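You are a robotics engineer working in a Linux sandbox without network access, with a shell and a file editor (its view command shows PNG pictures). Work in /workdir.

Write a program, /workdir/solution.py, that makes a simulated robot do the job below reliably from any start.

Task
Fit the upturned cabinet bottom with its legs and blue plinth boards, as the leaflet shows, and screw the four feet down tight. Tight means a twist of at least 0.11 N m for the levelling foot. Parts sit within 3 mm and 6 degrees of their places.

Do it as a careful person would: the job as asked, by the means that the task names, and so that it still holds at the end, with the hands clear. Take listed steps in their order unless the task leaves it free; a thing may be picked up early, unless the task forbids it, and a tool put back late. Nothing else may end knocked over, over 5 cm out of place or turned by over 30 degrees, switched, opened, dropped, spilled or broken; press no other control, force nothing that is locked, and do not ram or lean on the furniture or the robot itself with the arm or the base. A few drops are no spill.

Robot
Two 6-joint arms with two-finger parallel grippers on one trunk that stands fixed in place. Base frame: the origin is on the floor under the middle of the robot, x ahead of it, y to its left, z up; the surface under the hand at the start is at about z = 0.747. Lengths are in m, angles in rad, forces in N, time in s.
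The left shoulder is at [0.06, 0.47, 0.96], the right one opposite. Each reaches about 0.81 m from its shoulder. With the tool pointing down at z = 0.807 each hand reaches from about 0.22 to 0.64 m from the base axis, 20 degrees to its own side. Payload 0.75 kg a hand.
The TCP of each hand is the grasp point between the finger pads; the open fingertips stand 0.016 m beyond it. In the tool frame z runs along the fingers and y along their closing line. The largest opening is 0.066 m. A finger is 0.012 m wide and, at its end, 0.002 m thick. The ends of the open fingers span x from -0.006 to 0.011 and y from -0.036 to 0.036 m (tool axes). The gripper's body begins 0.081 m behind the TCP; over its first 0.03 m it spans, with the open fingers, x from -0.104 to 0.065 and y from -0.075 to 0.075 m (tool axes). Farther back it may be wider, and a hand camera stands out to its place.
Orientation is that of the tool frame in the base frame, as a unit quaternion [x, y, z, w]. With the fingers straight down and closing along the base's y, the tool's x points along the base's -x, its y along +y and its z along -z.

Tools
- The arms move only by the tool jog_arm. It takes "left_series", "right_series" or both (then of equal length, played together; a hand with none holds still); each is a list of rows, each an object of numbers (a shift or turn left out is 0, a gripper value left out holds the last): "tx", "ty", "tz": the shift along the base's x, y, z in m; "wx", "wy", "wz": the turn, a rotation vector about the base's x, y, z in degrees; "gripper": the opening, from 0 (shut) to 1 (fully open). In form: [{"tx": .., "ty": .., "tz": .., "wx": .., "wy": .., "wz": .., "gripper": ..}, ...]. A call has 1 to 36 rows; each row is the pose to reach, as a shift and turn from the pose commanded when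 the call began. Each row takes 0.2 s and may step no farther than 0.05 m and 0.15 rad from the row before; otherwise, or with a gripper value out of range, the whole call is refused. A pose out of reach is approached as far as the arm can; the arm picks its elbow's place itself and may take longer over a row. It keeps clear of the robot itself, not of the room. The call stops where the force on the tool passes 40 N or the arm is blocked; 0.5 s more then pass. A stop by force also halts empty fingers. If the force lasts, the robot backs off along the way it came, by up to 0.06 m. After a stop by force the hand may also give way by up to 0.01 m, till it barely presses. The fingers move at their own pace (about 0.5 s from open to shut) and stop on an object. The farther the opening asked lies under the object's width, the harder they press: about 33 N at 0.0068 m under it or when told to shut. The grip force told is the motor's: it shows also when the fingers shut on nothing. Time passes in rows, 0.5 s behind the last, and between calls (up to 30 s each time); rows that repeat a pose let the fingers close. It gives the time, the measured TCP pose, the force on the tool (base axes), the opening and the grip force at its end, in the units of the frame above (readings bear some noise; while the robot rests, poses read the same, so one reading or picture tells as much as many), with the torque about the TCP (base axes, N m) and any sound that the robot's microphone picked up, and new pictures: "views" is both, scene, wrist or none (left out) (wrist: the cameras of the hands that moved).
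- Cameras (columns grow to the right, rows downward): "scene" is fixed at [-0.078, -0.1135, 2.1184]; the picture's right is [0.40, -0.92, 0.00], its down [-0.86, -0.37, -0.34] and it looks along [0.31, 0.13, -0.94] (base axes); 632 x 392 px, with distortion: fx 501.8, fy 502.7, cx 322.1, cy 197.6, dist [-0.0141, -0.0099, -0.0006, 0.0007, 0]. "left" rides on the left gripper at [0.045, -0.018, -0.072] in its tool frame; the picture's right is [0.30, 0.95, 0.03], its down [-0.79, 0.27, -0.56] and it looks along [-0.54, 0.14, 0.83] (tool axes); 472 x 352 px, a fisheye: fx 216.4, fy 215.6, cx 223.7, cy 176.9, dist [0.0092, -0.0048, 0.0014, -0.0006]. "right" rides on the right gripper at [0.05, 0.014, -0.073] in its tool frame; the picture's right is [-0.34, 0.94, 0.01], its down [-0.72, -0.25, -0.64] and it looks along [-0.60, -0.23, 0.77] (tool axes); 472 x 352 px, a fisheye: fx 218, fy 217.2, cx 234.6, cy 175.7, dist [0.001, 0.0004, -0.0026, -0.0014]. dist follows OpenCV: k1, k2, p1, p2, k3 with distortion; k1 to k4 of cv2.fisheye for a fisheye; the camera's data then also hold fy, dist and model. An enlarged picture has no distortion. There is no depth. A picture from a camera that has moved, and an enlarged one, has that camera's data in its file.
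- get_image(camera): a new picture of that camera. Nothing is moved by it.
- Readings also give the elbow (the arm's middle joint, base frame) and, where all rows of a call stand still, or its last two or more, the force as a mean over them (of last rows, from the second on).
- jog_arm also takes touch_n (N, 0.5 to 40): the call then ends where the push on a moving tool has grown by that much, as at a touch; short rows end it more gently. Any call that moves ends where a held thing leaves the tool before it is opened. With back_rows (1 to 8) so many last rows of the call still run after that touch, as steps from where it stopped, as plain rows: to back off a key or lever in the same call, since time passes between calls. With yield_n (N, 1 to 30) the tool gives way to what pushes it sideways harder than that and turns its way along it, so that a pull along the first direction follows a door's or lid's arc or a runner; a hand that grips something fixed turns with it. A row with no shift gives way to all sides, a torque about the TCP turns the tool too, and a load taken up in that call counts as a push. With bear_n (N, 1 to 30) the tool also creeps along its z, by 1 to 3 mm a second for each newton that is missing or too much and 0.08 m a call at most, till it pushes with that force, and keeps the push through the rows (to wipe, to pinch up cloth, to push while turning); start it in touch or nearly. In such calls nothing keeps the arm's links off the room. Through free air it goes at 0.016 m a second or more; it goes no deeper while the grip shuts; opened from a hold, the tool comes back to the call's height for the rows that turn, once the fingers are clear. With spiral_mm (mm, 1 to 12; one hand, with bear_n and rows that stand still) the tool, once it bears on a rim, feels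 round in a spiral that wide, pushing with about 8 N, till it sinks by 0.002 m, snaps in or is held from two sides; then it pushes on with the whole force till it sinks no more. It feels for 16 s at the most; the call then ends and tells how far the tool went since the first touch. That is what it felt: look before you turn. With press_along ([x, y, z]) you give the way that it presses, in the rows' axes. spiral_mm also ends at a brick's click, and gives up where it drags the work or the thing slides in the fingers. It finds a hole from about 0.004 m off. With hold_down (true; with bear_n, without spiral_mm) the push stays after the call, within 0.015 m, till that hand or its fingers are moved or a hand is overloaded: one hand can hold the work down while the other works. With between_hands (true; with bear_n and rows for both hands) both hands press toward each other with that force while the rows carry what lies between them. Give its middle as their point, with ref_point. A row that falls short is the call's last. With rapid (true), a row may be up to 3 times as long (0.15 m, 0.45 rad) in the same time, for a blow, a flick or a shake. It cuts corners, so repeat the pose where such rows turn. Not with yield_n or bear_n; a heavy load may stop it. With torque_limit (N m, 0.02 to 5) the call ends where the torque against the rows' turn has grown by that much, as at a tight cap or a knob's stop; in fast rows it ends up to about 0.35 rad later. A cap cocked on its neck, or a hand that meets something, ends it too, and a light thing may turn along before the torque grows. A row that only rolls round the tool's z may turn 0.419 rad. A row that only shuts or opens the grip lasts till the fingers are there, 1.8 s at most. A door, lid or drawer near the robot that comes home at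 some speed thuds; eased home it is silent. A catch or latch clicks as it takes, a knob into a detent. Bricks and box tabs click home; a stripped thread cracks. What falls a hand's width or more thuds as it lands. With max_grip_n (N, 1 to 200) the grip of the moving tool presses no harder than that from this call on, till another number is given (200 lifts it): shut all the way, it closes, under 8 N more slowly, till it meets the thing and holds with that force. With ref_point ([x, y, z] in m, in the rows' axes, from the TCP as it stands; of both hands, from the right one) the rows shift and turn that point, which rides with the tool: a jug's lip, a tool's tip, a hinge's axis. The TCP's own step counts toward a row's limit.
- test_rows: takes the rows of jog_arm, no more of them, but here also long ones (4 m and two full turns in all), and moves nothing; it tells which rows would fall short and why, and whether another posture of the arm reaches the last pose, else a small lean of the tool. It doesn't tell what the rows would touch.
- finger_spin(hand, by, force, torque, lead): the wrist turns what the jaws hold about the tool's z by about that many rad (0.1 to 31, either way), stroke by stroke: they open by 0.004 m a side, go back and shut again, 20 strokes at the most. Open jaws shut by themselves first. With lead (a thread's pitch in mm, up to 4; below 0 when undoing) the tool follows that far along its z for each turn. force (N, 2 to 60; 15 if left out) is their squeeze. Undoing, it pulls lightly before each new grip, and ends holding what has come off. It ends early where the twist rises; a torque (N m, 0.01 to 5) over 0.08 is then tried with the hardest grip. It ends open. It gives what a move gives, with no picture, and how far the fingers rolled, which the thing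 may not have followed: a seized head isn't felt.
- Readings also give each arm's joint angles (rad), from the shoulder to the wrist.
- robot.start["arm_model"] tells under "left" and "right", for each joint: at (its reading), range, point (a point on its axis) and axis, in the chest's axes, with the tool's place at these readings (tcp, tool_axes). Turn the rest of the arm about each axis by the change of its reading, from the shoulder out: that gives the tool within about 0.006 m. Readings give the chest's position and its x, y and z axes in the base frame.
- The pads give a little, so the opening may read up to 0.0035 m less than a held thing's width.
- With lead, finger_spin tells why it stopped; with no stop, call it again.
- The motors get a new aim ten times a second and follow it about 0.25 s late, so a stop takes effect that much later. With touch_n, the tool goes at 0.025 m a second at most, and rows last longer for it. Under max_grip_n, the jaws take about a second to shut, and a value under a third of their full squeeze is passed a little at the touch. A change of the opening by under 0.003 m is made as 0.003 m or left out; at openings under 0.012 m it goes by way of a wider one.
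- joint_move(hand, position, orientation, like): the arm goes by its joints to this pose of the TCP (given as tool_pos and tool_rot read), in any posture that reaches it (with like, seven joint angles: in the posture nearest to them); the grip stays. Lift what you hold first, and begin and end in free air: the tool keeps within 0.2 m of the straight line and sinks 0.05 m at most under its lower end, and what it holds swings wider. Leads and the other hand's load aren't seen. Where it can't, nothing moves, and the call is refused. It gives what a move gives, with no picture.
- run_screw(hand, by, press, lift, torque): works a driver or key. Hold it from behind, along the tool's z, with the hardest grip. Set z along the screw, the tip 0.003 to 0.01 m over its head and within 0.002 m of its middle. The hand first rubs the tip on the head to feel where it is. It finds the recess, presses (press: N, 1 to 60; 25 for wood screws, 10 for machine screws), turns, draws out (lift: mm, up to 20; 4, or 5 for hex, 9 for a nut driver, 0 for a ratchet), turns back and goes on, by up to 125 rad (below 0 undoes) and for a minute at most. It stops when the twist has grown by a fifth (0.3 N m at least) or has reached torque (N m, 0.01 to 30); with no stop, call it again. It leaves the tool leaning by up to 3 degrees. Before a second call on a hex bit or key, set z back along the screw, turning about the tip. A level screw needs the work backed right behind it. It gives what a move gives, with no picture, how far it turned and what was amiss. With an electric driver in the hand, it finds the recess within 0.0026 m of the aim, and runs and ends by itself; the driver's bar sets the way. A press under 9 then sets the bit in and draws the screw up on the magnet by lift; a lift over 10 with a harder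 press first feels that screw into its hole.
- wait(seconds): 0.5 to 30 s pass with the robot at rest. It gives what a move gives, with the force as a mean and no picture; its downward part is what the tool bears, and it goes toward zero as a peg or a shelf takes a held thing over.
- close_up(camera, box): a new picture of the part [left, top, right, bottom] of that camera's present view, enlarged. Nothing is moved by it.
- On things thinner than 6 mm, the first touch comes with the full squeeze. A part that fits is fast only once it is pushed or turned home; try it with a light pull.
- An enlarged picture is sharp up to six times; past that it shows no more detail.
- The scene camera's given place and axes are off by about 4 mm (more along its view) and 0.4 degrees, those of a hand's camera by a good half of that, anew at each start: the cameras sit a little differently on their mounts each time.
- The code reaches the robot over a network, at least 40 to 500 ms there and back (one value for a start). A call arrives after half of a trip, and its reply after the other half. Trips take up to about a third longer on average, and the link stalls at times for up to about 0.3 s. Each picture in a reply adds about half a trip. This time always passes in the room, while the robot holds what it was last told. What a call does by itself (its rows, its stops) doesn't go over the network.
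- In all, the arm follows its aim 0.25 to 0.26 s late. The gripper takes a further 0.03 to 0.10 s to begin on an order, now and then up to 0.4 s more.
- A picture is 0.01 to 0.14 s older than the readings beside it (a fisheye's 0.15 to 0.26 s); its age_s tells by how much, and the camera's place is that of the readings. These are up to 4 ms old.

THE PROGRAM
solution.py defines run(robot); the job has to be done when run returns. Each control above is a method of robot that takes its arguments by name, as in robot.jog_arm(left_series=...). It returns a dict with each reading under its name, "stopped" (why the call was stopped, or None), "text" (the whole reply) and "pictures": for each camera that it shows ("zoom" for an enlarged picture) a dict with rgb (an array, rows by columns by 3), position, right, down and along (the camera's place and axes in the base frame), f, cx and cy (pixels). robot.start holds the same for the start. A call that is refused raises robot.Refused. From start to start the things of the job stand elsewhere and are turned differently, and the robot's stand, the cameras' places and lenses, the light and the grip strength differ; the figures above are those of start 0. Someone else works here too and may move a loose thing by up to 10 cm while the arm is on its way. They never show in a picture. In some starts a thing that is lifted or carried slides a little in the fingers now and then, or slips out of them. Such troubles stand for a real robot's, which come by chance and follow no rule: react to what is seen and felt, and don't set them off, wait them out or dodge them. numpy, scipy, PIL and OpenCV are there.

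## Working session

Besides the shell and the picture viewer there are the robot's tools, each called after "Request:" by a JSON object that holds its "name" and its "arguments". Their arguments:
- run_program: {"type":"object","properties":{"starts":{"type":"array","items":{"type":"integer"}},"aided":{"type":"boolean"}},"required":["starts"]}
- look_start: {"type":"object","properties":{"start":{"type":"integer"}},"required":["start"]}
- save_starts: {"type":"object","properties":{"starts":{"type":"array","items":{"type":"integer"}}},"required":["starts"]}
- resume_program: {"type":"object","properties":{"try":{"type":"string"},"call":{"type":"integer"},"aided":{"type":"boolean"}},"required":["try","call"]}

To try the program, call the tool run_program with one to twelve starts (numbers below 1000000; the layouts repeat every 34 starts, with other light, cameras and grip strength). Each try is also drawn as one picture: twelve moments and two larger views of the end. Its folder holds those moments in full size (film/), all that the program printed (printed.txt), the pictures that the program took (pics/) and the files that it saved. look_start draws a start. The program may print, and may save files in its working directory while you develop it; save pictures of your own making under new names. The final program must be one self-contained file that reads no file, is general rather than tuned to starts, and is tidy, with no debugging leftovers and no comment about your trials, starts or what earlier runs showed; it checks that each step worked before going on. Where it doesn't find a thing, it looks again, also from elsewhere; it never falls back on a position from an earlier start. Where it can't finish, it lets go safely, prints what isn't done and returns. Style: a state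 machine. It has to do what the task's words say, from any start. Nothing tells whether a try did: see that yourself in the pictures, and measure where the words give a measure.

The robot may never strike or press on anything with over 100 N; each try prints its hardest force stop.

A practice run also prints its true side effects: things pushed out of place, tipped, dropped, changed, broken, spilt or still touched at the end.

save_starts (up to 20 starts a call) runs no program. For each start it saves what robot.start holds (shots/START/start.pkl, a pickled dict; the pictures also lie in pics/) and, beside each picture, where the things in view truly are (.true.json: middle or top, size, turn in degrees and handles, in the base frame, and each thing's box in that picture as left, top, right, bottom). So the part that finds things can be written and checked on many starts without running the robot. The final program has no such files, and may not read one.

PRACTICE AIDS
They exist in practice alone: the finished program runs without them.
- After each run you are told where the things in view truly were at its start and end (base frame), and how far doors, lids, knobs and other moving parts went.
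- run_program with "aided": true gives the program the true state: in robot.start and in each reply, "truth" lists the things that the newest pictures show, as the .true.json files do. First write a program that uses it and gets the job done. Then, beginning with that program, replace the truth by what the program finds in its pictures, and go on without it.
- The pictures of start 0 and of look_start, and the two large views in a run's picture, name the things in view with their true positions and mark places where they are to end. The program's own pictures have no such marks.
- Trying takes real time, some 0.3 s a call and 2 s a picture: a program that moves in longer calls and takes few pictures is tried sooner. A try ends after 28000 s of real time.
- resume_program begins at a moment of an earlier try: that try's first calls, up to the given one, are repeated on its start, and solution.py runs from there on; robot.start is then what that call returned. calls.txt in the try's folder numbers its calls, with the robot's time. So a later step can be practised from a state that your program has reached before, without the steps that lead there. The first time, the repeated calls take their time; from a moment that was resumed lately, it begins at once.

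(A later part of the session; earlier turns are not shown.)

```bash
cd /workdir && cat src/a_geom.py src/b_shapes.py
```

```text
import itertools

import cv2
import numpy as np
from scipy.optimize import least_squares
from scipy.spatial.transform import Rotation

MM = 1e-3
DEG = np.pi / 180
X, Y, Z = np.eye(3)


# ---------------------------------------------------------------- geometry

def rot(vector):
    return Rotation.from_rotvec(vector).as_matrix()


def rotvec(matrix):
    return Rotation.from_matrix(matrix).as_rotvec()


def norm(v):
    return np.linalg.norm(v, axis=-1)


def unit(v):
    return v / (norm(v)[..., None] + 1e-12)


def pose(R=np.eye(3), t=(0, 0, 0)):
    """Rigid transform(s) as 4 x 4 matrices."""
    R, t = np.asarray(R, float), np.asarray(t, float)
    T = np.zeros(np.broadcast_shapes(R.shape[:-2], t.shape[:-1]) + (4, 4))
    T[..., :3, :3], T[..., :3, 3], T[..., 3, 3] = R, t, 1
    return T


def shift(t):
    return pose(t=t)


def turn(vector):
    return pose(rot(vector))


def inv(T):
    R = np.swapaxes(T[..., :3, :3], -1, -2)
    return pose(R, -(R @ T[..., :3, 3:])[..., 0])


def apply(T, points):
    return points @ np.swapaxes(T[..., :3, :3], -1, -2) + T[..., None, :3, 3]


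def at(T, point):
    return T[..., :3, :3] @ np.asarray(point, float) + T[..., :3, 3]


def nudge(T, step, pivot=None):
    """T shifted by step[:3] and turned by step[3:] about the pivot (world axes)."""
    step = np.asarray(step, float)
    pivot = T[..., :3, 3] if pivot is None else pivot
    Q = rot(step[..., 3:])
    arm = (Q @ (T[..., :3, 3] - pivot)[..., None])[..., 0]
    return pose(Q @ T[..., :3, :3], pivot + arm + step[..., :3])


def gap(A, B, pivot=None):
    """The step for which nudge(A, step, pivot) is B."""
    pivot = A[..., :3, 3] if pivot is None else pivot
    D = B @ inv(A)
    moved = (D[..., :3, :3] @ pivot[..., None])[..., 0] + D[..., :3, 3]
    return np.concatenate([moved - pivot, rotvec(D[..., :3, :3])], -1)


def covariance(shifts, turns, axes=np.eye(3)):
    """Of a step with these standard deviations along and about the given axes."""
    root = np.kron(np.eye(2), axes) * np.r_[np.broadcast_to(shifts, 3), np.broadcast_to(turns, 3)]
    return root @ root.T


def skew(v):
    return np.cross(np.eye(3), v)


def angle_between(a, b):
    return np.arccos(np.clip((unit(a) * unit(b)).sum(-1), -1, 1))


def align(a, b):
    """The smallest rotation vector that turns direction a into b."""
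    return unit(np.cross(a, b)) * angle_between(a, b)


def heading(v):
    return np.arctan2(v[..., 1], v[..., 0])


def wrap(angle, period=2 * np.pi):
    return (angle + period / 2) % period - period / 2


class Solids:
    """Boxes and upright cylinders, each given by a pose and half sizes."""

    def __init__(self, T=(), half=(), is_round=()):
        self.T = np.reshape(np.asarray(T, float), (-1, 4, 4))
        self.half = np.reshape(np.asarray(half, float), (-1, 3))
        self.is_round = np.asarray(is_round, bool)

    @staticmethod
    def box(low, high, is_round=False):
        low, high = np.asarray(low, float), np.asarray(high, float)
        return Solids(shift((low + high) / 2), abs(high - low) / 2, [is_round])

    def __add__(self, other):
        return Solids(np.r_[self.T, other.T], np.r_[self.half, other.half],
                      np.r_[self.is_round, other.is_round])

    def __len__(self):
        return len(self.half)

    def moved(self, T):
        return Solids(T @ self.T, self.half, self.is_round)

    def scaled(self, k):
        return Solids(pose(self.T[:, :3, :3], self.T[:, :3, 3] * k), self.half * k, self.is_round)

    def near(self, point, radius):
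        keep = self.distances(np.reshape(point, (1, 3)))[:, 0] < radius
        return Solids(self.T[keep], self.half[keep], self.is_round[keep])

    def distances(self, points):
        """Signed distance of every point from every solid."""
        p = apply(inv(self.T), points)
        d = abs(p) - self.half[:, None]
        r = self.is_round
        d[r, :, 0] = np.hypot(p[r, :, 0], p[r, :, 1]) - self.half[r, :1]
        d[r, :, 1] = -1
        return norm(np.maximum(d, 0)) + np.minimum(d.max(-1), 0)

    def distance(self, points):
        if not len(self):
            return np.ones(points.shape[:-1])
        return self.distances(points.reshape(-1, 3)).min(0).reshape(points.shape[:-1])

    def hide(self, eye, points):
        """Which of the points lie behind a solid, as seen from the eye."""
        if not len(self):
            return np.zeros(len(points), bool)
        back = inv(self.T)
        e = apply(back, eye[None])
        d = apply(back, points) - e
        d[abs(d) < 1e-9] = 1e-9
        h = self.half[:, None]
        a, b = (-h - e) / d, (h - e) / d
        enter, leave = np.minimum(a, b), np.maximum(a, b)
        r = self.is_round
        if r.any():
            dd = (d[r, :, :2] ** 2).sum(-1)
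            mid = -(d[r, :, :2] * e[r, :, :2]).sum(-1) / dd
            disc = mid ** 2 - ((e[r, :, :2] ** 2).sum(-1) - h[r, :, 0] ** 2) / dd
            root = np.where(disc > 0, np.sqrt(abs(disc)), -1)
            enter[r, :, :2], leave[r, :, :2] = (mid - root)[..., None], (mid + root)[..., None]
        enter, leave = enter.max(-1), leave.min(-1)
        return ((enter < leave) & (leave > 0) & (enter < 1)).any(0)


# ---------------------------------------------------------------- models of the kit

DARK, GREY, BLUE, PLY, WHITE, ANY = range(6)

# The kit's proportions in millimetres. Its true size is measured at run time.
DIM = dict(
    panel_x=135.15, panel_y=88.2, panel_z=16.0, leg_x=75.0, leg_y=38.15, dowel_x=16.0, hole_r=3.93,
    flange_x=22.95, flange_y=19.98, flange_z=2.8, cup=16.8, cup_in=13.46, cup_z=25.1, floor_z=3.0,
    dowel_r=3.6, dowel_z=11.0,
    leg=12.88, leg_z=69.85, bore_r=8.3,
    foot_r=21.03, lobe=0.62, foot_z=11.8, disc_r=14.73, stem_r=7.0, stem_z=14.1,
    long_x=126.75, board=5.98, board_z=69.7, groove_x=112.1, groove=6.5, groove_y=2.1,
    collar_y=30.08, collar=17.18, collar_in=13.91, collar_low=37.9, collar_high=49.6,
    short_x=64.95)
LOBES = 14


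class Shape:
    """A rigid model: its solids, points along its edges and points on its faces.

    An edge row holds point, tangent, the normals of the two faces and whether it
    only shows as an outline. A face row holds point, normal and material."""

    def __init__(self, solids=Solids(), edges=np.zeros((0, 13)), faces=np.zeros((0, 7))):
        self.solids, self.edges, self.faces = solids, edges, faces

    def __add__(self, other):
        return Shape(self.solids + other.solids, np.r_[self.edges, other.edges],
                     np.r_[self.faces, other.faces])

    def moved(self, T):
        edges, faces = self.edges.copy(), self.faces.copy()
        for rows, count in ((edges, 4), (faces, 2)):
            for i in range(count):
                rows[:, 3 * i:3 * i + 3] = rows[:, 3 * i:3 * i + 3] @ T[:3, :3].T
            rows[:, :3] += T[:3, 3]
        return Shape(self.solids.moved(T), edges, faces)

    def scaled(self, k):
        edges, faces = self.edges.copy(), self.faces.copy()
        edges[:, :3] *= k
        faces[:, :3] *= k
        return Shape(self.solids.scaled(k), edges, faces)

    def fused(self):
        """Without the edges and faces that vanish where the solids meet."""
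        p, a, b = self.edges[:, :3], self.edges[:, 6:9], self.edges[:, 9:12]
        filled = [self.solids.distance(p + 0.2 * (i * a + j * b)) < 0
                  for i, j in ((1, 1), (1, -1), (-1, 1))]
        square = abs(a).max(1) * abs(b).max(1) - abs((a * b).sum(1)) > 0.999
        keep = ~square | ~np.any(filled, 0)
        free = self.solids.distance(self.faces[:, :3] + 0.3 * self.faces[:, 3:6]) > 0
        return Shape(self.solids, self.edges[keep], self.faces[free])

    @property
    def middle(self):
        return (self.faces[:, :3].min(0) + self.faces[:, :3].max(0)) / 2

    @property
    def points(self):
        return np.r_[self.edges[:, :3], self.faces[:, :3]]


def rows_of(*columns):
    count = len(columns[0])
    return np.hstack([np.broadcast_to(np.asarray(c, float), (count, np.shape(c)[-1] if np.ndim(c) else 1))
                      for c in columns])


def spaced(a, b, pitch):
    n = max(1, round(abs(b - a) / pitch))
    return a + (b - a) * (np.arange(n) + 0.5) / n


def block(low, high, paint, pitch=2.3):
    """A box; paint gives one material, or those of its -x, +x, -y, +y, -z and +z faces."""
    ends = np.sort([low, high], 0).T
    paint = np.broadcast_to(paint, 6)
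    axes = np.eye(3)
    edges, faces = [], []
    for i, j, k in ((0, 1, 2), (1, 2, 0), (2, 0, 1)):
        for a, b in itertools.product((0, 1), repeat=2):
            p = np.outer(spaced(*ends[i], pitch), axes[i]) + ends[j, a] * axes[j] + ends[k, b] * axes[k]
            edges.append(rows_of(p, axes[i], (2 * a - 1) * axes[j], (2 * b - 1) * axes[k], 0))
        for a in (0, 1):
            p = np.array([ends[i, a] * axes[i] + u * axes[j] + v * axes[k]
                          for u in spaced(*ends[j], 2.4 * pitch) for v in spaced(*ends[k], 2.4 * pitch)])
            faces.append(rows_of(p, (2 * a - 1) * axes[i], paint[2 * i + a]))
    return Shape(Solids.box(low, high), np.vstack(edges), np.vstack(faces))


def frame(centre, outer, inner, z0, z1, paint):
    """Four walls round a square opening."""
    walls = Shape()
    for s in (-1, 1):
        walls += block((s * inner, -outer, z0), (s * outer, outer, z1), paint)
        walls += block((-inner, s * inner, z0), (inner, s * outer, z1), paint)
    return walls.moved(shift(centre))


def outline(radius, count):
    """Points, tangents and outward normals of a closed curve round the z axis."""
    a = (np.arange(count) + 0.5) * 2 * np.pi / count

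    def curve(t):
        return np.c_[np.cos(t), np.sin(t), 0 * t] * np.reshape(radius(t) if callable(radius) else radius, (-1, 1))
    tangent = unit(curve(a + 1e-4) - curve(a - 1e-4))
    return curve(a), tangent, np.cross(tangent, Z)


def circle(radius, z, count=24):
    """The edge of a hole or of a patch in a face that looks up."""
    p, tangent, _ = outline(radius, count)
    return Shape(edges=rows_of(p + z * Z, tangent, Z, Z, 0))


def patch(radii, z, normal, paint):
    p = np.vstack([outline(r, max(3, round(1.3 * r)))[0] for r in radii])
    return Shape(faces=rows_of(p + z * Z, normal, paint))


def drum(radius, core, z0, z1, count, rims):
    """The dark side of a cylinder, with a rim at the ends named in rims (-1, 1)."""
    p, tangent, normal = outline(radius, count)
    edges = [rows_of(p + (z1 if s > 0 else z0) * Z, tangent, normal, s * Z, 0) for s in rims]
    before, after = unit(normal + np.roll(normal, 1, 0)), unit(normal + np.roll(normal, -1, 0))
    edges += [rows_of(p + z * Z, Z, before, after, 1) for z in spaced(z0, z1, 2.3)]
    faces = [rows_of(p[::3] + z * Z, normal[::3], DARK) for z in spaced(z0, z1, 6)]
    return Shape(Solids.box((-core, -core, z0), (core, core, z1), True), np.vstack(edges), np.vstack(faces))


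def build_shapes(d):
    """All parts in millimetres, each with its origin on the face that it sits on."""
    panel = block((-d['panel_x'], -d['panel_y'], -d['panel_z']), (d['panel_x'], d['panel_y'], 0),
                  [ANY] * 5 + [WHITE], 4)
    panel.edges = panel.edges[panel.edges[:, 2] > -0.01]
    for i, j, k in itertools.product((-1, 1), repeat=3):
        panel += circle(d['hole_r'], 0, 16).moved(shift((i * d['leg_x'] + k * d['dowel_x'], j * d['leg_y'], 0)))

    socket = block((-d['flange_x'], -d['flange_y'], 0), (d['flange_x'], d['flange_y'], d['flange_z']), DARK)
    socket = (socket + frame((0, 0, 0), d['cup'], d['cup_in'], d['flange_z'], d['cup_z'], DARK)).fused()
    for s in (-1, 1):
        dowel = drum(d['dowel_r'], d['dowel_r'], -d['dowel_z'] + 2, 0, 18, ())
        socket += (dowel + patch([1], -d['dowel_z'], -Z, DARK)).moved(shift(s * d['dowel_x'] * X))

    leg = block((-d['leg'], -d['leg'], 0), (d['leg'], d['leg'], d['leg_z']), GREY)
    leg.faces = leg.faces[(leg.faces[:, 5] < 0.5) | (norm(leg.faces[:, :2]) > d['bore_r'] + 2)]
    leg += circle(d['bore_r'], d['leg_z'])

    foot = drum(lambda a: d['foot_r'] + d['lobe'] * np.cos(LOBES * a), d['foot_r'] - d['lobe'],
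                0, d['foot_z'], 6 * LOBES, (-1, 1))
    foot += drum(d['stem_r'], d['stem_r'], -d['stem_z'], 0, 24, (-1,)) + circle(d['disc_r'], d['foot_z'], 40)
    foot += patch([3, 7, 11], d['foot_z'], Z, GREY) + patch([16], d['foot_z'], Z, DARK)
    foot += patch([11, 16], 0, -Z, DARK) + patch([4], -d['stem_z'], -Z, DARK)

    t, top, paint = d['board'], d['board_z'], [PLY, PLY, BLUE, ANY, PLY, PLY]
    near, far = d['groove_x'] - d['groove'], d['groove_x'] + d['groove']
    long = block((-d['long_x'], -t, 0), (d['long_x'], d['groove_y'], top), paint, 4)
    for x0, x1 in ((-d['long_x'], -far), (-near, near), (far, d['long_x'])):
        long += block((x0, d['groove_y'], 0), (x1, t, top), paint, 4)
    for s in (-1, 1):
        x, y = s * d['leg_x'], d['collar_y']
        long += frame((x, y, 0), d['collar'], d['collar_in'], d['collar_low'], d['collar_high'], DARK)
        long += block((x - d['collar'], t, d['collar_low']), (x + d['collar'], y - d['collar'], d['collar_high']), DARK)

    short = block((-d['short_x'], -t, 0), (d['short_x'], t, top), [PLY, PLY, BLUE, BLUE, PLY, PLY], 3)
    return dict(panel=panel, socket=socket, leg=leg, foot=foot, long=long.fused(), short=short)


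MAT_Z, TABLE_Z = -16, -27.5


def kit_fittings():
    """The kit board with its trays and pegs, in the panel's frame (+y toward the robot)."""
    boxes = [(-380, 380, -140, 190, MAT_Z), (-135, 135, -88, 88, 0),
             (-144, 144, 128, 136, -4), (-144, 144, 154, 162, -4),
             (-221, -179, -86, 162, -2), (-288, -256, -89, 160, 2)]
    boxes += [(i * 110, i * 146, j * 63, j * 99, -2) for i in (-1, 1) for j in (-1, 1)]
    boxes += [(x - 4, x + 4, y - 8, y + 8, 8) for x in (-329, -350) for y in (135, 66, -25, -94)]
    boxes += [(x - 5, x + 5, y - 8, y + 8, 16) for x in (212, 232, 302, 322) for y in (130, -65)]
    return sum((Solids.box((x0, y0, TABLE_Z), (x1, y1, top)) for x0, x1, y0, y1, top in boxes), Solids())


def leaflet():
    return Solids.box((-235, -4, 0), (235, 0, 380)).moved(pose(rot(38 * DEG * X), (0, -150, TABLE_Z)))
```

```bash
cd /workdir && cat src/c_vision.py src/d_kin.py
```

```text
# ---------------------------------------------------------------- pictures and model fitting

class View:
    """A picture with its camera. T is the camera's pose; blind masks what is of no use."""

    def __init__(self, picture):
        self.rgb = picture['rgb']
        u, _, vt = np.linalg.svd(np.array([picture['right'], picture['down'], picture['along']], float).T)
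        self.T = pose(u @ vt, picture['position'])
        self.focal = np.array([picture['f'], picture.get('fy', picture['f'])], float)
        self.centre = np.array([picture['cx'], picture['cy']], float)
        self.fisheye = picture.get('model') == 'fisheye'
        self.dist = picture.get('dist')
        self.size = np.array(self.rgb.shape[1::-1])
        self.tone = cv2.GaussianBlur(self.rgb.astype(np.float32), (0, 0), 0.7)
        self.blind = np.zeros(self.rgb.shape[:2], bool)
        self.fingers = Solids()

    @property
    def eye(self):
        return self.T[:3, 3]

    def _distort(self, xy):
        if self.dist is None:
            return xy
        r2 = (xy ** 2).sum(-1, keepdims=True)
        if self.fisheye:
            return xy * np.polyval(np.r_[self.dist[::-1], 1], r2)
        k1, k2, p1, p2, k3 = self.dist
        r2 = np.minimum(r2, 1.5)
        swapped = xy[..., ::-1]
        return (xy * np.polyval([k3, k2, k1, 1], r2) + 2 * xy * swapped * [p1, p2]
                + (r2 + 2 * xy ** 2) * [p2, p1])

    def project(self, points):
        p = (points - self.eye) @ self.T[:3, :3]
        if self.fisheye:
            r = norm(p[..., :2]) + 1e-12
            xy = p[..., :2] * (np.minimum(np.arctan2(r, p[..., 2]), 1.7) / r)[..., None]
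        else:
            xy = p[..., :2] / np.maximum(p[..., 2:], 1e-4)
        return self.centre + self.focal * self._distort(xy)

    def rays(self, uv):
        seen = (np.asarray(uv, float) - self.centre) / self.focal
        xy = seen
        for _ in range(6):
            xy = xy + seen - self._distort(xy)
        r = norm(xy)[..., None] + 1e-12
        d = (xy * np.sin(r) / r, np.cos(r)) if self.fisheye else (xy, np.ones_like(r))
        return unit(np.concatenate(d, -1)) @ self.T[:3, :3].T

    def on_level(self, uv, z):
        d = self.rays(uv)
        return self.eye + d * ((z - self.eye[2]) / np.minimum(d[..., 2], -1e-3))[..., None]

    def pixel_size(self, point):
        return norm(point - self.eye) / self.focal[0]

    def usable(self, uv, margin=2):
        inside = ((uv >= margin) & (uv <= self.size - 1 - margin)).all(-1)
        ij = np.clip(np.rint(uv), 0, self.size - 1).astype(int)
        return inside & ~self.blind[ij[..., 1], ij[..., 0]]

    def sample(self, image, uv):
        grid = uv.reshape(len(uv), -1, 2).astype(np.float32)
        found = cv2.remap(image, grid, None, cv2.INTER_LINEAR, borderMode=cv2.BORDER_REPLICATE)
        return found.reshape(uv.shape[:-1] + image.shape[2:])


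def seen_edges(shape, T, eye, others=Solids()):
    """Indices of the edge points that face the eye and that nothing hides."""
    e = shape.edges
    sight = unit(at(inv(T), eye) - e[:, :3])
    a, b = (sight * e[:, 6:9]).sum(1), (sight * e[:, 9:12]).sum(1)
    across = abs((sight * e[:, 3:6]).sum(1)) < 0.97
    index = np.flatnonzero(across & np.where(e[:, 12] > 0, a * b < 0, np.maximum(a, b) > 0.05))
    lifted = apply(T, e[index, :3] + 0.3 * MM * (e[index, 6:9] + e[index, 9:12]))
    return index[~(shape.solids.moved(T) + others).hide(eye, lifted)]


def seen_faces(shape, T, eye, others=Solids()):
    f = shape.faces
    index = np.flatnonzero((unit(at(inv(T), eye) - f[:, :3]) * f[:, 3:6]).sum(1) > 0.2)
    lifted = apply(T, f[index, :3] + 0.3 * MM * f[index, 3:6])
    return index[~(shape.solids.moved(T) + others).hide(eye, lifted)]


def edge_lines(view, edges, T):
    """World points, pixels and unit tangents in the picture of edge rows."""
    points = apply(T, edges[:, :3])
    uv = view.project(points)
    ahead = view.project(points + 1e-4 * edges[:, 3:6] @ np.swapaxes(T[..., :3, :3], -1, -2))
    return points, uv, unit(ahead - uv)


def nearest_edges(view, uv, tangent, reach):
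    """How far along its normal each point has an edge of the picture, and how clear that is."""
    normal = tangent[:, ::-1] * [-1, 1]
    count = int(np.ceil(reach)) + 2
    steps = np.arange(-count, count + 1)
    grid = (uv[:, None, None] + normal[:, None, None] * steps[:, None, None]
            + tangent[:, None, None] * np.array([-3, -1.5, 0, 1.5, 3])[:, None])
    tones = view.sample(view.tone, grid)
    across = norm((tones[:, 2:] - tones[:, :-2]).mean(2))
    along = norm(tones[:, 1:-1, 3] - tones[:, 1:-1, 1]) * 2 / 3
    contrast = (np.maximum(across - along, 0) / (tones[:, 1:-1].mean((2, 3)) + 20))[:, 1:-1]
    clear = contrast ** 2 / (contrast ** 2 + 0.06 ** 2)
    left, mid, right = across[:, :-2], across[:, 1:-1], across[:, 2:]
    offset = steps[2:-2] + np.clip((right - left) / (2 * np.maximum(2 * mid - left - right, 1e-6)), -0.5, 0.5)
    clear = clear * (mid >= left) * (mid > right)
    best = (clear * (1 + contrast) * np.exp(-(offset / reach) ** 2)).argmax(1)[:, None]
    return normal, np.take_along_axis(offset, best, 1)[:, 0], np.take_along_axis(clear, best, 1)[:, 0]


class Fit:
    """A fitted pose with the share of its edges that the pictures bear out."""

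    def __init__(self, T, score, count, information):
        self.T, self.score, self.count, self.information = T, score, count, information


def refine(shape, T, views, spread, others=Solids(), reaches=(6, 4, 3, 2, 1.5, 1.5), prior=None):
    """Gauss-Newton fit of a shape's edges; spread is the prior pose's covariance about its middle."""
    prior = T if prior is None else prior
    stiffness = np.linalg.inv(spread)
    middle = shape.middle
    score, count, H = 0.0, 0, stiffness
    for step, reach in enumerate(reaches):
        if step % 3 == 0:
            seen = [shape.edges[seen_edges(shape, T, v.eye, others + v.fingers)] for v in views]
        pivot = at(T, middle)
        rows = []
        for view, edges in zip(views, seen):
            points, uv, tangent = edge_lines(view, edges, T)
            ok = view.usable(uv)
            if ok.sum() < 3:
                continue
            points, uv = points[ok], uv[ok]
            normal, offset, clear = nearest_edges(view, uv, tangent[ok], reach)
            slope = ((view.project(points[:, None] + 1e-5 * np.eye(3)) - uv[:, None]) * normal[:, None]).sum(2) / 1e-5
            rows.append(np.c_[slope, np.cross(points - pivot, slope), offset, clear])
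        if not rows:
            return Fit(T, 0.0, 0, stiffness)
        rows = np.vstack(rows)
        J, offset, clear = rows[:, :6], rows[:, 6], rows[:, 7]
        pull = stiffness @ gap(T, prior, pivot)
        delta = np.zeros(6)
        for width in (reach / 2, reach / 3, reach / 3):
            weight = clear / (1 + ((offset - J @ delta) / width) ** 2) ** 2 / (1 + width ** 2) / 4
            H = J.T @ (J * weight[:, None]) + stiffness
            delta = np.linalg.solve(H, J.T @ (weight * offset) + pull)
        T = nudge(T, delta, pivot)
        score, count = np.mean(clear * np.exp(-0.5 * (offset - J @ delta) ** 2)), len(rows)
    return Fit(T, score, count, H)


def edge_maps(view, tolerance):
    """For eight directions: how clear an edge running that way is near each pixel."""
    cache = view.__dict__.setdefault('maps', {})
    if tolerance not in cache:
        gx, gy = (cv2.Sobel(np.log(view.tone + 20), cv2.CV_32F, i, 1 - i, scale=0.25) for i in (1, 0))
        xx, xy, yy = (cv2.GaussianBlur((a * b).sum(2), (0, 0), 1.0) for a, b in ((gx, gx), (gx, gy), (gy, gy)))
        power = np.hypot(xx - yy, 2 * xy)
        direction = np.arctan2(2 * xy, xx - yy) / 2 + np.pi / 2
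        clear = power / (power + 0.07 ** 2)
        kernel = cv2.getStructuringElement(cv2.MORPH_ELLIPSE, (2 * tolerance + 1,) * 2)
        maps = []
        for i in range(8):
            fit = (clear * np.exp(-(wrap(direction - i * np.pi / 8, np.pi) / 0.35) ** 2)).astype(np.float32)
            fit = cv2.GaussianBlur(cv2.dilate(fit, kernel), (0, 0), 0.3 + tolerance / 2)
            maps.append(np.where(view.blind, np.float32(0.25), fit))
        cache[tolerance] = np.pad(np.stack(maps, -1), ((1, 1), (1, 1), (0, 0)), constant_values=0.25)
    return cache[tolerance]


def edge_votes(view, edges, poses, tolerance):
    """For each pose: the summed response of the edge maps under the edge points."""
    _, uv, tangent = edge_lines(view, edges, poses)
    ij = (np.clip(np.rint(uv), -1, view.size) + 1).astype(int)
    bins = np.rint(heading(tangent) * 8 / np.pi).astype(int) % 8
    return edge_maps(view, tolerance)[ij[..., 1], ij[..., 0], bins].sum(-1)


def thin(rows, count):
    return rows[np.linspace(0, len(rows) - 1, min(count, len(rows))).astype(int)]


def search(shape, T, views, spread, others=Solids(), tries=4000, keep=6):
    """The best fit of a shape among poses scattered round T."""
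    rng = np.random.default_rng(0)
    root = np.linalg.cholesky(spread)
    pivot = at(T, shape.middle)
    seen = [thin(shape.edges[seen_edges(shape, T, v.eye, others + v.fingers)], 90) for v in views]
    used = [(v, e) for v, e in zip(views, seen) if len(e) > 3]
    if not used:
        return Fit(T, 0.0, 0, np.linalg.inv(spread))
    steps = rng.normal(size=(tries, 6))
    for tolerance, scatter in ((5, 0.25), (3, 0.1), (2, 0)):
        poses = nudge(T, steps @ root.T, pivot)
        votes = np.concatenate([sum(edge_votes(v, e, poses[i:i + 4000], tolerance) for v, e in used)
                                for i in range(0, len(poses), 4000)]) / sum(len(e) for _, e in used)
        order = np.argsort(0.004 * (steps ** 2).sum(1) - votes)
        if scatter:
            steps = np.repeat(steps[order[:60]], 25, 0)
            steps = steps + scatter * rng.normal(size=steps.shape)
    marks = thin(shape.edges[:, :3], 12)
    starts, shown = [T], []
    for candidate in poses[order[:400]]:
        uv = views[0].project(apply(candidate, marks))
        if len(starts) <= keep and all(norm(uv - other).mean() > 3 for other in shown):
            starts.append(candidate)
            shown.append(uv)
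    fits = [refine(shape, start, views, spread, others, prior=T) for start in starts]
    return max(fits, key=lambda f: f.score - 0.004 * norm(np.linalg.solve(root, gap(T, f.T, pivot))) ** 2)


# ---------------------------------------------------------------- the arms' kinematics

class Chain:
    """One arm. Its angles are heading, shoulder lift, elbow bend, forearm roll, wrist bend and spin."""

    def __init__(self, model, chest):
        points = np.array(model['point']) + chest
        self.shoulder = points[1]
        self.upper = norm(points[3] - points[1])
        self.fore = norm(points[5] - points[3])
        self.hand = norm(np.array(model['tcp']) + chest - points[5])
        self.reach = self.upper + self.fore - 6 * MM
        self.low = np.array([-2.6, -0.6, 0.0, -1.9, 0.3, -2.95])
        self.high = np.array([2.6, 2.6, 2.6, 1.9, 2.1, 2.95])

    def wrist(self, T):
        return T[..., :3, 3] - self.hand * T[..., :3, 2]

    def angles(self, T):
        """Inverse kinematics with the elbow up; a pose out of reach gets the stretched arm."""
        w = self.wrist(T) - self.shoulder
        a, b = self.upper, self.fore
        d = np.clip(norm(w), 0.05, a + b - 1e-6)
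        head = heading(w)
        bend = np.arccos((d * d - a * a - b * b) / (2 * a * b))
        lift = np.arctan2(w[..., 2], norm(w[..., :2])) + np.arctan2(b * np.sin(bend), a + b * np.cos(bend))
        forearm = rot(head[..., None] * Z) @ rot((bend - lift)[..., None] * Y)
        M = np.swapaxes(forearm, -1, -2) @ T[..., :3, :3]
        pitch = np.arccos(np.clip(M[..., 0, 2], -1, 1))
        roll = np.arctan2(M[..., 1, 2], -M[..., 2, 2])
        spin = np.arctan2(M[..., 0, 1], -M[..., 0, 0])
        return np.stack([head, lift, bend, roll, pitch, spin], -1)

    def links(self, q):
        """The frames at the six joints, their axes, and the tool's pose."""
        q = np.asarray(q, float)
        frames, axes = [], []
        T = shift(self.shoulder)
        for i, (length, axis) in enumerate(((0, Z), (0, -Y), (self.upper, Y), (self.fore, X), (0, Y), (0, X))):
            T = T @ shift(length * X) @ turn(q[..., i, None] * axis)
            frames.append(T)
            axes.append(T[..., :3, :3] @ axis)
        return np.stack(frames, -3), np.stack(axes, -2), T @ shift(self.hand * X) @ turn(np.pi / 2 * Y)

    def tool(self, q):
        return self.links(q)[2]

    def sag(self, q):
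        """How far the arm's own weight pulls each joint from its command."""
        frames, axes, T = self.links(q)
        joints = frames[..., :3, 3]
        masses = ((0.8, 1, (joints[..., 1, :] + joints[..., 2, :]) / 2),
                  (0.6, 2, (joints[..., 2, :] + joints[..., 3, :]) / 2),
                  (0.9, 5, at(T, (-0.01, 0, -0.11))))
        torque = sum(mass * (np.arange(6) <= last) * (np.cross(p[..., None, :] - joints, -9.8 * Z) * axes).sum(-1)
                     for mass, last, p in masses)
        return torque * np.array([0, 3.0, 2.3, 14, 9.5, 0]) * 1e-3

    def slack(self, T):
        """How far, in metres of reach, a pose lies inside what the arm can do."""
        q = self.angles(T)
        limits = 0.2 * np.minimum(q - self.low, self.high - q)[..., [0, 1, 3, 4, 5]].min(-1)
        distance = norm(self.wrist(T) - self.shoulder)
        return np.minimum(np.minimum(self.reach - distance, distance - 0.2), limits)


class Calibration:
    """Kalman filter for what lies between an arm's readings and the world that the cameras see.

    The state holds the joints' offsets, the pose of the stand, that of the camera on its
    bracket, and a remainder that only lasts while the arm stays where it is."""

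    LASTING = np.r_[0.025, 0.015, 0.015, 0.045, 0.045, 0.04, [7 * MM] * 3, [0.007] * 3, [2 * MM] * 3, [0.005] * 3]
    PASSING = np.array([1.5, 1.5, 2.0, 4.0, 4.0, 5.0]) * 1e-3

    def __init__(self, chain, mount, pivot):
        self.chain, self.mount, self.pivot = chain, mount, pivot
        self.state = np.zeros(24)
        self.spread = np.diag(np.r_[self.LASTING, self.PASSING] ** 2)

    def tool(self, reading, state=None):
        x = self.state if state is None else state
        q = self.chain.angles(reading)
        T = self.chain.tool(q + x[..., :6] + x[..., 18:]) @ inv(self.chain.tool(q)) @ reading
        return nudge(T, x[..., 6:12], self.pivot)

    def bracket(self, state=None):
        return nudge(self.mount, (self.state if state is None else state)[..., 12:18])

    def camera(self, reading, state=None):
        return self.tool(reading, state) @ self.bracket(state)

    def reading_for(self, T, rounds=4):
        reading = T
        for _ in range(rounds):
            reading = reading @ inv(self.tool(reading)) @ T
        return reading

    def moved(self, joint_change):
        keep = np.r_[np.ones(18), np.full(6, np.exp(-norm(joint_change) / 0.5 - 0.02))]
        self.state = self.state * keep
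        self.spread = self.spread * np.outer(keep, keep)
        self.spread[18:, 18:] += np.diag(self.PASSING ** 2 * (1 - keep[18:] ** 2))

    def slope(self, reading, pivot):
        cameras = self.camera(reading, self.state + 1e-5 * np.eye(24))
        return gap(self.camera(reading), cameras, pivot).T / 1e-5

    def doubt(self, reading, pivot):
        """The covariance of where the camera sees a thing at the pivot."""
        H = self.slope(reading, pivot)
        return H @ self.spread @ H.T

    def update(self, reading, camera, noise, pivot):
        start = self.state
        for _ in range(3):
            H = self.slope(reading, pivot)
            gain = self.spread @ H.T @ np.linalg.inv(H @ self.spread @ H.T + noise)
            self.state = start + gain @ (gap(self.camera(reading), camera, pivot) + H @ (self.state - start))
        self.spread = (np.eye(24) - gain @ H) @ self.spread
        self.spread = (self.spread + self.spread.T) / 2
```

```bash
cd /workdir && cat src/e_arm.py src/f_plan.py
```

```text
# ---------------------------------------------------------------- one arm with its gripper and camera

FULL_OPEN = 0.066
DOWN = np.diag([-1.0, 1.0, -1.0])
DEAD_BAND = np.array([4.5, 11.5, 7.0, 2.3, 1.0, 6.0]) * 1e-3


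def finger_section(z):
    """Lowest x, highest x and thickness of a finger at this place along the tool."""
    s = (16 * MM - z) / (76 * MM)
    return -(2 + 11 * s) * MM, (11 + 19 * s) * MM, (2.5 + 27 * s) * MM


def finger_solids(width):
    solids = Solids()
    ends = np.array([16, 10, 3, -5, -15, -27, -42, -60]) * MM
    for z1, z0 in zip(ends, ends[1:]):
        x0, x1, thick = finger_section(z0)
        for side in (-1, 1):
            solids += Solids.box((x0, side * (width / 2 + (16 * MM - z1) / 12), z0),
                                 (x1, side * (width / 2 + thick), z1 + MM))
    return solids


class Arm:
    """Moves one hand to poses given in the world that the cameras see."""

    def __init__(self, robot, side):
        self.robot, self.side = robot, side
        start = robot.start
        self.chain = Chain(start['arm_model'][side], np.array(start['chest position']))
        self.play = np.zeros(6)
        self.reading = self._read(start)
        self.calibration = Calibration(self.chain, inv(self.reading) @ View(start['pictures'][side]).T,
                                       np.array([0.45, 0, 0.78]))
        self._absorb(start)
        self.command = self._command(self.chain.angles(self.reading), self.play)

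    def _read(self, reply):
        return pose(Rotation.from_quat(reply[self.side + '_tool_rot']).as_matrix(), reply[self.side + '_tool_pos'])

    def _absorb(self, reply):
        before, self.reading = self.reading, self._read(reply)
        self.calibration.moved(self.chain.angles(self.reading) - self.chain.angles(before))
        self.width = reply[self.side + '_gripper_width']
        self.force = np.array(reply[self.side + '_force'])
        self.torque = np.array(reply[self.side + '_torque'])

    @property
    def T(self):
        return self.calibration.tool(self.reading)

    @property
    def camera(self):
        return self.calibration.camera(self.reading)

    def slack(self, T):
        return self.chain.slack(self.calibration.reading_for(T))

    def _command(self, q, play):
        return self.chain.tool(q + play - self.chain.sag(q))

    def jog(self, steps, width=None, **options):
        """Plays rows given as steps from the present command, and keeps track of that command."""
        rows = [dict(zip(('tx', 'ty', 'tz', 'wx', 'wy', 'wz'), map(float, np.r_[s[:3], s[3:] / DEG]))) for s in steps]
        if width is not None:
            rows[0]['gripper'] = float(np.clip(width / FULL_OPEN, 0, 1))
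        reply = self.robot.jog_arm(**{self.side + '_series': rows}, **options)
        self._absorb(reply)
        self.command = nudge(self.command, np.asarray(steps[-1], float))
        if reply['stopped'] or 'bear_n' in options:
            self.command, self.play = self.reading, np.zeros(6)
        return reply

    def follow(self, joints, width=None, free=True, **options):
        """Moves through these joint readings, making up for the joints' friction and sag."""
        plays = [self.play]
        for change in np.diff(np.r_[[self.chain.angles(self.reading)], joints], axis=0):
            plays.append(np.clip(plays[-1] + 8 * change, -DEAD_BAND, DEAD_BAND))
        path = [self.command]
        for command in self._command(joints, np.array(plays[1:])):
            last, step = path[-1], gap(path[-1], command)
            n = int(np.ceil(max(norm(step[:3]) / 0.048, norm(step[3:]) / 0.145, 0.1)))
            path += [nudge(last, step * i / n) for i in range(1, n + 1)]
        for i in range(1, len(path), 36):
            reply = self.jog(gap(self.command, np.array(path[i:i + 36])), width, **options)
            if reply['stopped']:
                return reply
        self.play = plays[-1]
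        if free:
            error = gap(self.chain.tool(joints[-1]), self.reading)
            self.command = nudge(self.command, (0.7 if norm(error[:3]) < 4 * MM else 0.9) * error)
        return reply

    def joints(self, T):
        return self.chain.angles(self.calibration.reading_for(T))

    def straight(self, T, pace):
        """The joint readings along a straight line to a pose, at so much a row."""
        here = self.T
        step = gap(here, T)
        n = int(np.ceil(max(norm(step[:3]) / pace, norm(step[3:]) / min(0.12, 8 * pace), 0.1)))
        return self.joints(nudge(here, np.outer(np.arange(1, n + 1) / n, step)))

    def line(self, T, pace=0.02, width=None, **options):
        return self.follow(self.straight(T, pace), width, **options)

    def poise(self, T, way=-Z, point=(0, 0, 0), within=1.2 * MM, tries=3):
        """Comes to a pose with every joint already turning as it will along the way beyond.

        Tells how far this point of the tool then lies beside its line."""
        q = self.joints(T)
        onward = self.joints(shift(5 * MM * way) @ T) - q
        run_up = onward + np.where(onward < -2e-4, -1, 1) * (0.4 * DEAD_BAND + 0.003)
        for _ in range(tries):
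            lead_in = self.straight(self.chain.tool(q - run_up) @ inv(self.chain.tool(q)) @ T, 0.015)[:-1]
            self.follow(np.r_[lead_in, q - np.outer([1, 1, 0.6, 0.3, 0, 0], run_up)])
            error = gap(self.T, T, at(self.T, point))
            beside = norm(np.cross(error[:3], way))
            if beside < within and abs(error[:3] @ way) < 2.5 * within and norm(error[3:]) < 0.7 * DEG:
                break
        return beside

    def grip(self, width, **options):
        return self.jog(np.zeros((2, 6)), width, **options)

    def direction(self, way):
        """A direction of the world in the axes of the rows."""
        T = self.T
        a, b = self.calibration.reading_for(np.array([T, shift(5 * MM * way) @ T]))
        return [float(c) for c in unit(b[:3, 3] - a[:3, 3])]

    def _view(self, picture):
        view = View(picture)
        self.reading = view.T @ inv(self.calibration.mount)
        view.T = self.camera
        view.fingers = finger_solids(self.width).moved(self.T)
        if view.fisheye:
            v, u = np.indices(view.blind.shape)
            view.blind = np.hypot(u - view.centre[0], v - view.centre[1]) > 215
        return view

    def look(self):
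        self.lens = self._view(self.robot.get_image(camera=self.side)['pictures'][self.side])
        return self.lens

    def zoom(self, points, margin=12):
        """An enlarged picture that holds these points."""
        self.lens.T = self.camera
        uv = np.clip(self.lens.project(points), 0, self.lens.size)
        half = np.clip((uv.max(0) - uv.min(0)).max() / 2 + margin, 60, 172)
        middle = np.clip((uv.max(0) + uv.min(0)) / 2, half, self.lens.size - half)
        box = [int(c) for c in np.r_[middle - half, middle + half]]
        return self._view(self.robot.close_up(camera=self.side, box=box)['pictures']['zoom'])


# ---------------------------------------------------------------- room to move, grasps and regrasps

class Terrain:
    """A map of heights that tells how far points are from whatever stands on the table."""

    CELL = 1.5 * MM
    CORNER = np.array([0.05, -0.75])
    RADII = np.array([0, 1, 2, 3, 4, 6, 8, 11]) * CELL

    def __init__(self, solids, ground):
        self.height = np.full((620, 1100), ground, np.float32)
        for T, half, is_round in zip(solids.T, solids.half, solids.is_round):
            extent = abs(T[:2, :3]) @ half
            low, high = self._cells(T[:2, 3] - extent), self._cells(T[:2, 3] + extent) + 1
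            window = self.height[low[0]:high[0], low[1]:high[1]]
            xy = (np.stack(np.indices(window.shape), -1) + low) * self.CELL + self.CORNER
            p, up = (xy - T[:2, 3]) @ T[:2, :3], np.where(abs(T[2, :3]) < 1e-6, 1e-6, T[2, :3])
            a, b = (-half - 0.3 * MM - p) / up, (half + 0.3 * MM - p) / up
            top = np.maximum(a, b).min(-1)
            hit = np.minimum(a, b).max(-1) < top
            if is_round and abs(up[2]) > 0.98:
                hit &= norm(p[..., :2]) < half[0] + MM
            np.maximum(window, np.where(hit, top + T[2, 3], 0), out=window, casting='unsafe')
        sizes = np.rint(2 * self.RADII / self.CELL).astype(int) + 1
        self.grown = np.stack([cv2.dilate(self.height, cv2.getStructuringElement(cv2.MORPH_ELLIPSE, (n, n)))
                               for n in sizes], -1)

    def _cells(self, xy):
        return np.clip(np.rint((xy - self.CORNER) / self.CELL).astype(int), 0, np.array(self.height.shape) - 1)

    def heights(self, points):
        ij = self._cells(points[..., :2])
        return self.grown[ij[..., 0], ij[..., 1]]

    def clearance(self, points):
        above = points[..., 2:].astype(np.float32) - self.heights(points)
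        beside = np.sqrt((np.maximum(above, 0) ** 2 + self.RADII.astype(np.float32) ** 2).min(-1))
        return np.where(above[..., 0] < 0, above[..., 0], beside)


def hand_points(width):
    """Points on the fingers and the gripper's body, and the room that each of them needs."""
    points = []
    for z in np.array([16, 10, 3, -5, -14, -24, -35, -47, -60, -75]) * MM:
        x0, x1, thick = finger_section(max(z, -60 * MM))
        points += [(x, side * (width / 2 + y), z) for x in (x0, (x0 + x1) / 2, x1)
                   for y in (0, thick) for side in (-1, 1)]
    for x0, x1, y, z0, z1 in np.array([(-35, 35, 75, -111, -81), (-104, -35, 35, -150, -81),
                                       (35, 68, 33, -111, -59), (-38, 38, 38, -230, -150)]) * MM:
        xs, ys = (np.linspace(a, b, int((b - a) / 0.017) + 2) for a, b in ((x0, x1), (-y, y)))
        points += [(a, b, z1) for a in xs for b in ys]
        points += [(a, b, z0) for a in (x0, x1) for b in (-y, 0, y)]
    points = np.array(points)
    return points, np.interp(-points[:, 2], [-0.016, 0.03, 0.07], [1.0 * MM, 2.0 * MM, 5 * MM])


PAD = np.array([4, 0, 7]) * MM


class Grasps:
    """The ways to hold one kind of part: the tool's poses in the part's frame, and their costs."""

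    def __init__(self, kind, shape, k):
        d = DIM
        if kind == 'socket':
            width, axes, spots = 2 * d['cup'], (X, Y), [((0, 0, 17.5), 0)]
        elif kind == 'leg':
            width, axes, spots = 2 * d['leg'], (X, Y), [((0, 0, 54), 0), ((0, 0, 38), 0.5), ((0, 0, 17), 0.8)]
        elif kind == 'foot':
            width, spots = 2 * d['foot_r'], [((0, 0, 7.5), 0)]
            axes = [rot(i * np.pi / 12 * Z) @ X for i in range(12)]
        else:
            offsets = (0, 15, 30) if kind == 'short' else (0, 20, 40, 75, 105)
            width, axes = 2 * d['board'], (Y,)
            spots = [((s * x, 0, 53), (x / 45) ** 2) for x in offsets for s in ((-1, 1) if x else (1,))]
        self.width = width * k * MM
        self.opening = min(self.width + 16 * MM, FULL_OPEN)
        poses, costs = [], []
        leans = np.arange(-180, 180, 7.5) if kind in ('socket', 'leg', 'foot') else np.arange(-60, 61, 7.5)
        for (spot, cost), axis, side, lean in itertools.product(spots, axes, (-1, 1), leans):
            R = np.c_[np.cross(side * axis, -Z), side * axis, -Z] @ rot(lean * DEG * Y)
            poses.append(pose(R, np.array(spot) * k * MM - R @ PAD))
            costs.append(cost)
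        poses = np.array(poses)
        clear = shape.solids.distance(apply(poses, hand_points(self.width + 3 * MM)[0])).min(1) > 0.5 * MM
        self.poses, self.costs = poses[clear], np.array(costs)[clear]


def pose_costs(arm, tools, terrain, opening):
    """How awkward it is for an arm to bring its open hand to each of these poses from above."""
    shape, tools = tools.shape[:-2], tools.reshape(-1, 4, 4)
    costs = np.full(len(tools), np.inf)
    lean = np.arccos(np.clip(-tools[:, 2, 2], -1, 1))
    index = np.flatnonzero((lean < 62 * DEG) & (abs(tools[:, 2, 1]) < 0.8)
                           & (norm(arm.chain.wrist(tools) - arm.chain.shoulder) < arm.chain.reach + 0.03))
    if not len(index):
        return costs.reshape(shape)
    readings = arm.calibration.reading_for(tools[index], rounds=1)
    slack = np.minimum(arm.chain.slack(readings), arm.chain.slack(shift(0.05 * Z) @ readings) + 3 * MM)
    spin = arm.chain.angles(readings)[:, 5]
    index, spin, slack = index[slack > 0], spin[slack > 0], slack[slack > 0]
    points, needs = hand_points(opening)
    room = np.concatenate([np.zeros(0)] + [(terrain.clearance(apply(tools[index[i:i + 2000]], points)) - needs).min(1)
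                                           for i in range(0, len(index), 2000)])
    costs[index] = np.where(room < 0, np.inf, (lean[index] / (30 * DEG)) ** 2 + 0.03 * spin ** 2
                            + 2 * np.maximum(1 - room / (4 * MM), 0) ** 2 + 2 * np.maximum(1 - slack / 0.015, 0) ** 2)
    return costs.reshape(shape)


class Move:
    """One arm takes a part with this grasp and puts it at the goal; final tells a place from a stop on the way."""

    def __init__(self, cost, arm, grasp, goal, final):
        self.cost, self.arm, self.grasp, self.goal, self.final = cost, arm, grasp, goal, final


def plan_move(arms, grasps, T, goals, terrain, stops=None, shunned=None):
    """The first move of the cheapest way from pose T to one of the goals, if need be by way of stops."""
    def table(poses, opening):
        tools = poses[:, None] @ grasps.poses
        return np.hstack([pose_costs(arm, tools, terrain, opening) + grasps.costs / 2 for arm in arms])

    start = table(T[None], grasps.opening)[0] + (0 if shunned is None else shunned)
    ends = table(goals, grasps.width + 9 * MM)
    poses, onward = goals, 1.5 * ends
    if stops is not None and len(stops[0]):
        between = table(stops[0], grasps.opening)
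        remaining = np.full(len(between), np.inf)
        for _ in range(3):
            by_grasp = np.minimum(onward.min(0), (between + remaining[:, None]).min(0))
            remaining = (between + by_grasp).min(1) + stops[1]
        poses, onward = np.r_[goals, stops[0]], np.r_[onward, between + remaining[:, None]]
    i, j = np.unravel_index((onward + start).argmin(), onward.shape)
    count = len(grasps.poses)
    return Move(onward[i, j] + start[j], arms[j // count], grasps.poses[j % count], poses[i], i < len(goals))


def resting_places(kind, shape, P, k, terrain, lying):
    """Free places on the kit board where a part can be put down, and the cost of using each."""
    flat = [(np.eye(3), 0.0 if kind != 'socket' else 3.0)]
    if lying and kind in ('leg', 'foot'):
        flat.append((rot(np.pi / 2 * X), 1.0))
    yaws = np.arange(0, 360, 30) * DEG
    spots = [(x, y) for x in range(-360, 361, 16) for y in (-120, -60, -20, 0, 20, 60, 114, 145, 176)]
    points = thin(shape.points, 120)
    poses, costs = [], []
    for (R, cost), level in itertools.product(flat, (0, MAT_Z)):
        turned = shape.points @ R.T
        low = turned[:, 2].min()
        sole = thin(shape.points[turned[:, 2] < low + 2.5 * MM], 16)
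        centre = (turned.min(0) + turned.max(0)) / 2 * [1, 1, 0] + low * Z
        local = pose(t=np.c_[spots, np.full(len(spots), level)] * k * MM)[:, None] @ turn(np.outer(yaws, Z))
        T = (P @ local @ pose(R, -centre)).reshape(-1, 4, 4)
        ground = (T @ np.r_[sole[0], 1])[:, 2, None]
        body = apply(T, points)
        free = (terrain.heights(body)[..., 4] < np.maximum(body[..., 2] - 4 * MM, ground + 3 * MM)).all(1)
        borne = (terrain.heights(apply(T, sole * 1.3))[..., 0] > ground - 3 * MM).all(1)
        poses.append(T[free & borne])
        costs.append(np.full(len(poses[-1]), cost))
    if kind == 'socket':
        T = np.array([P @ pose(rot(yaw * Z), np.array([x, 145, -4]) * k * MM)
                      for x in range(-120, 121, 15) for yaw in (0, np.pi)])
        free = (terrain.heights(apply(T, points))[..., 4] < T[:, 2, 3, None] + 3 * MM).all(1)
        poses.append(T[free])
        costs.append(np.zeros(free.sum()))
    poses, costs = np.concatenate(poses), np.concatenate(costs)
    index = np.argsort(norm(poses[:, :2, 3] - [0.33, 0]) + np.random.default_rng(0).uniform(0, 0.25, len(poses))
                       + 0.02 * costs)[:160]
    return poses[index], costs[index] + 3.0
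```

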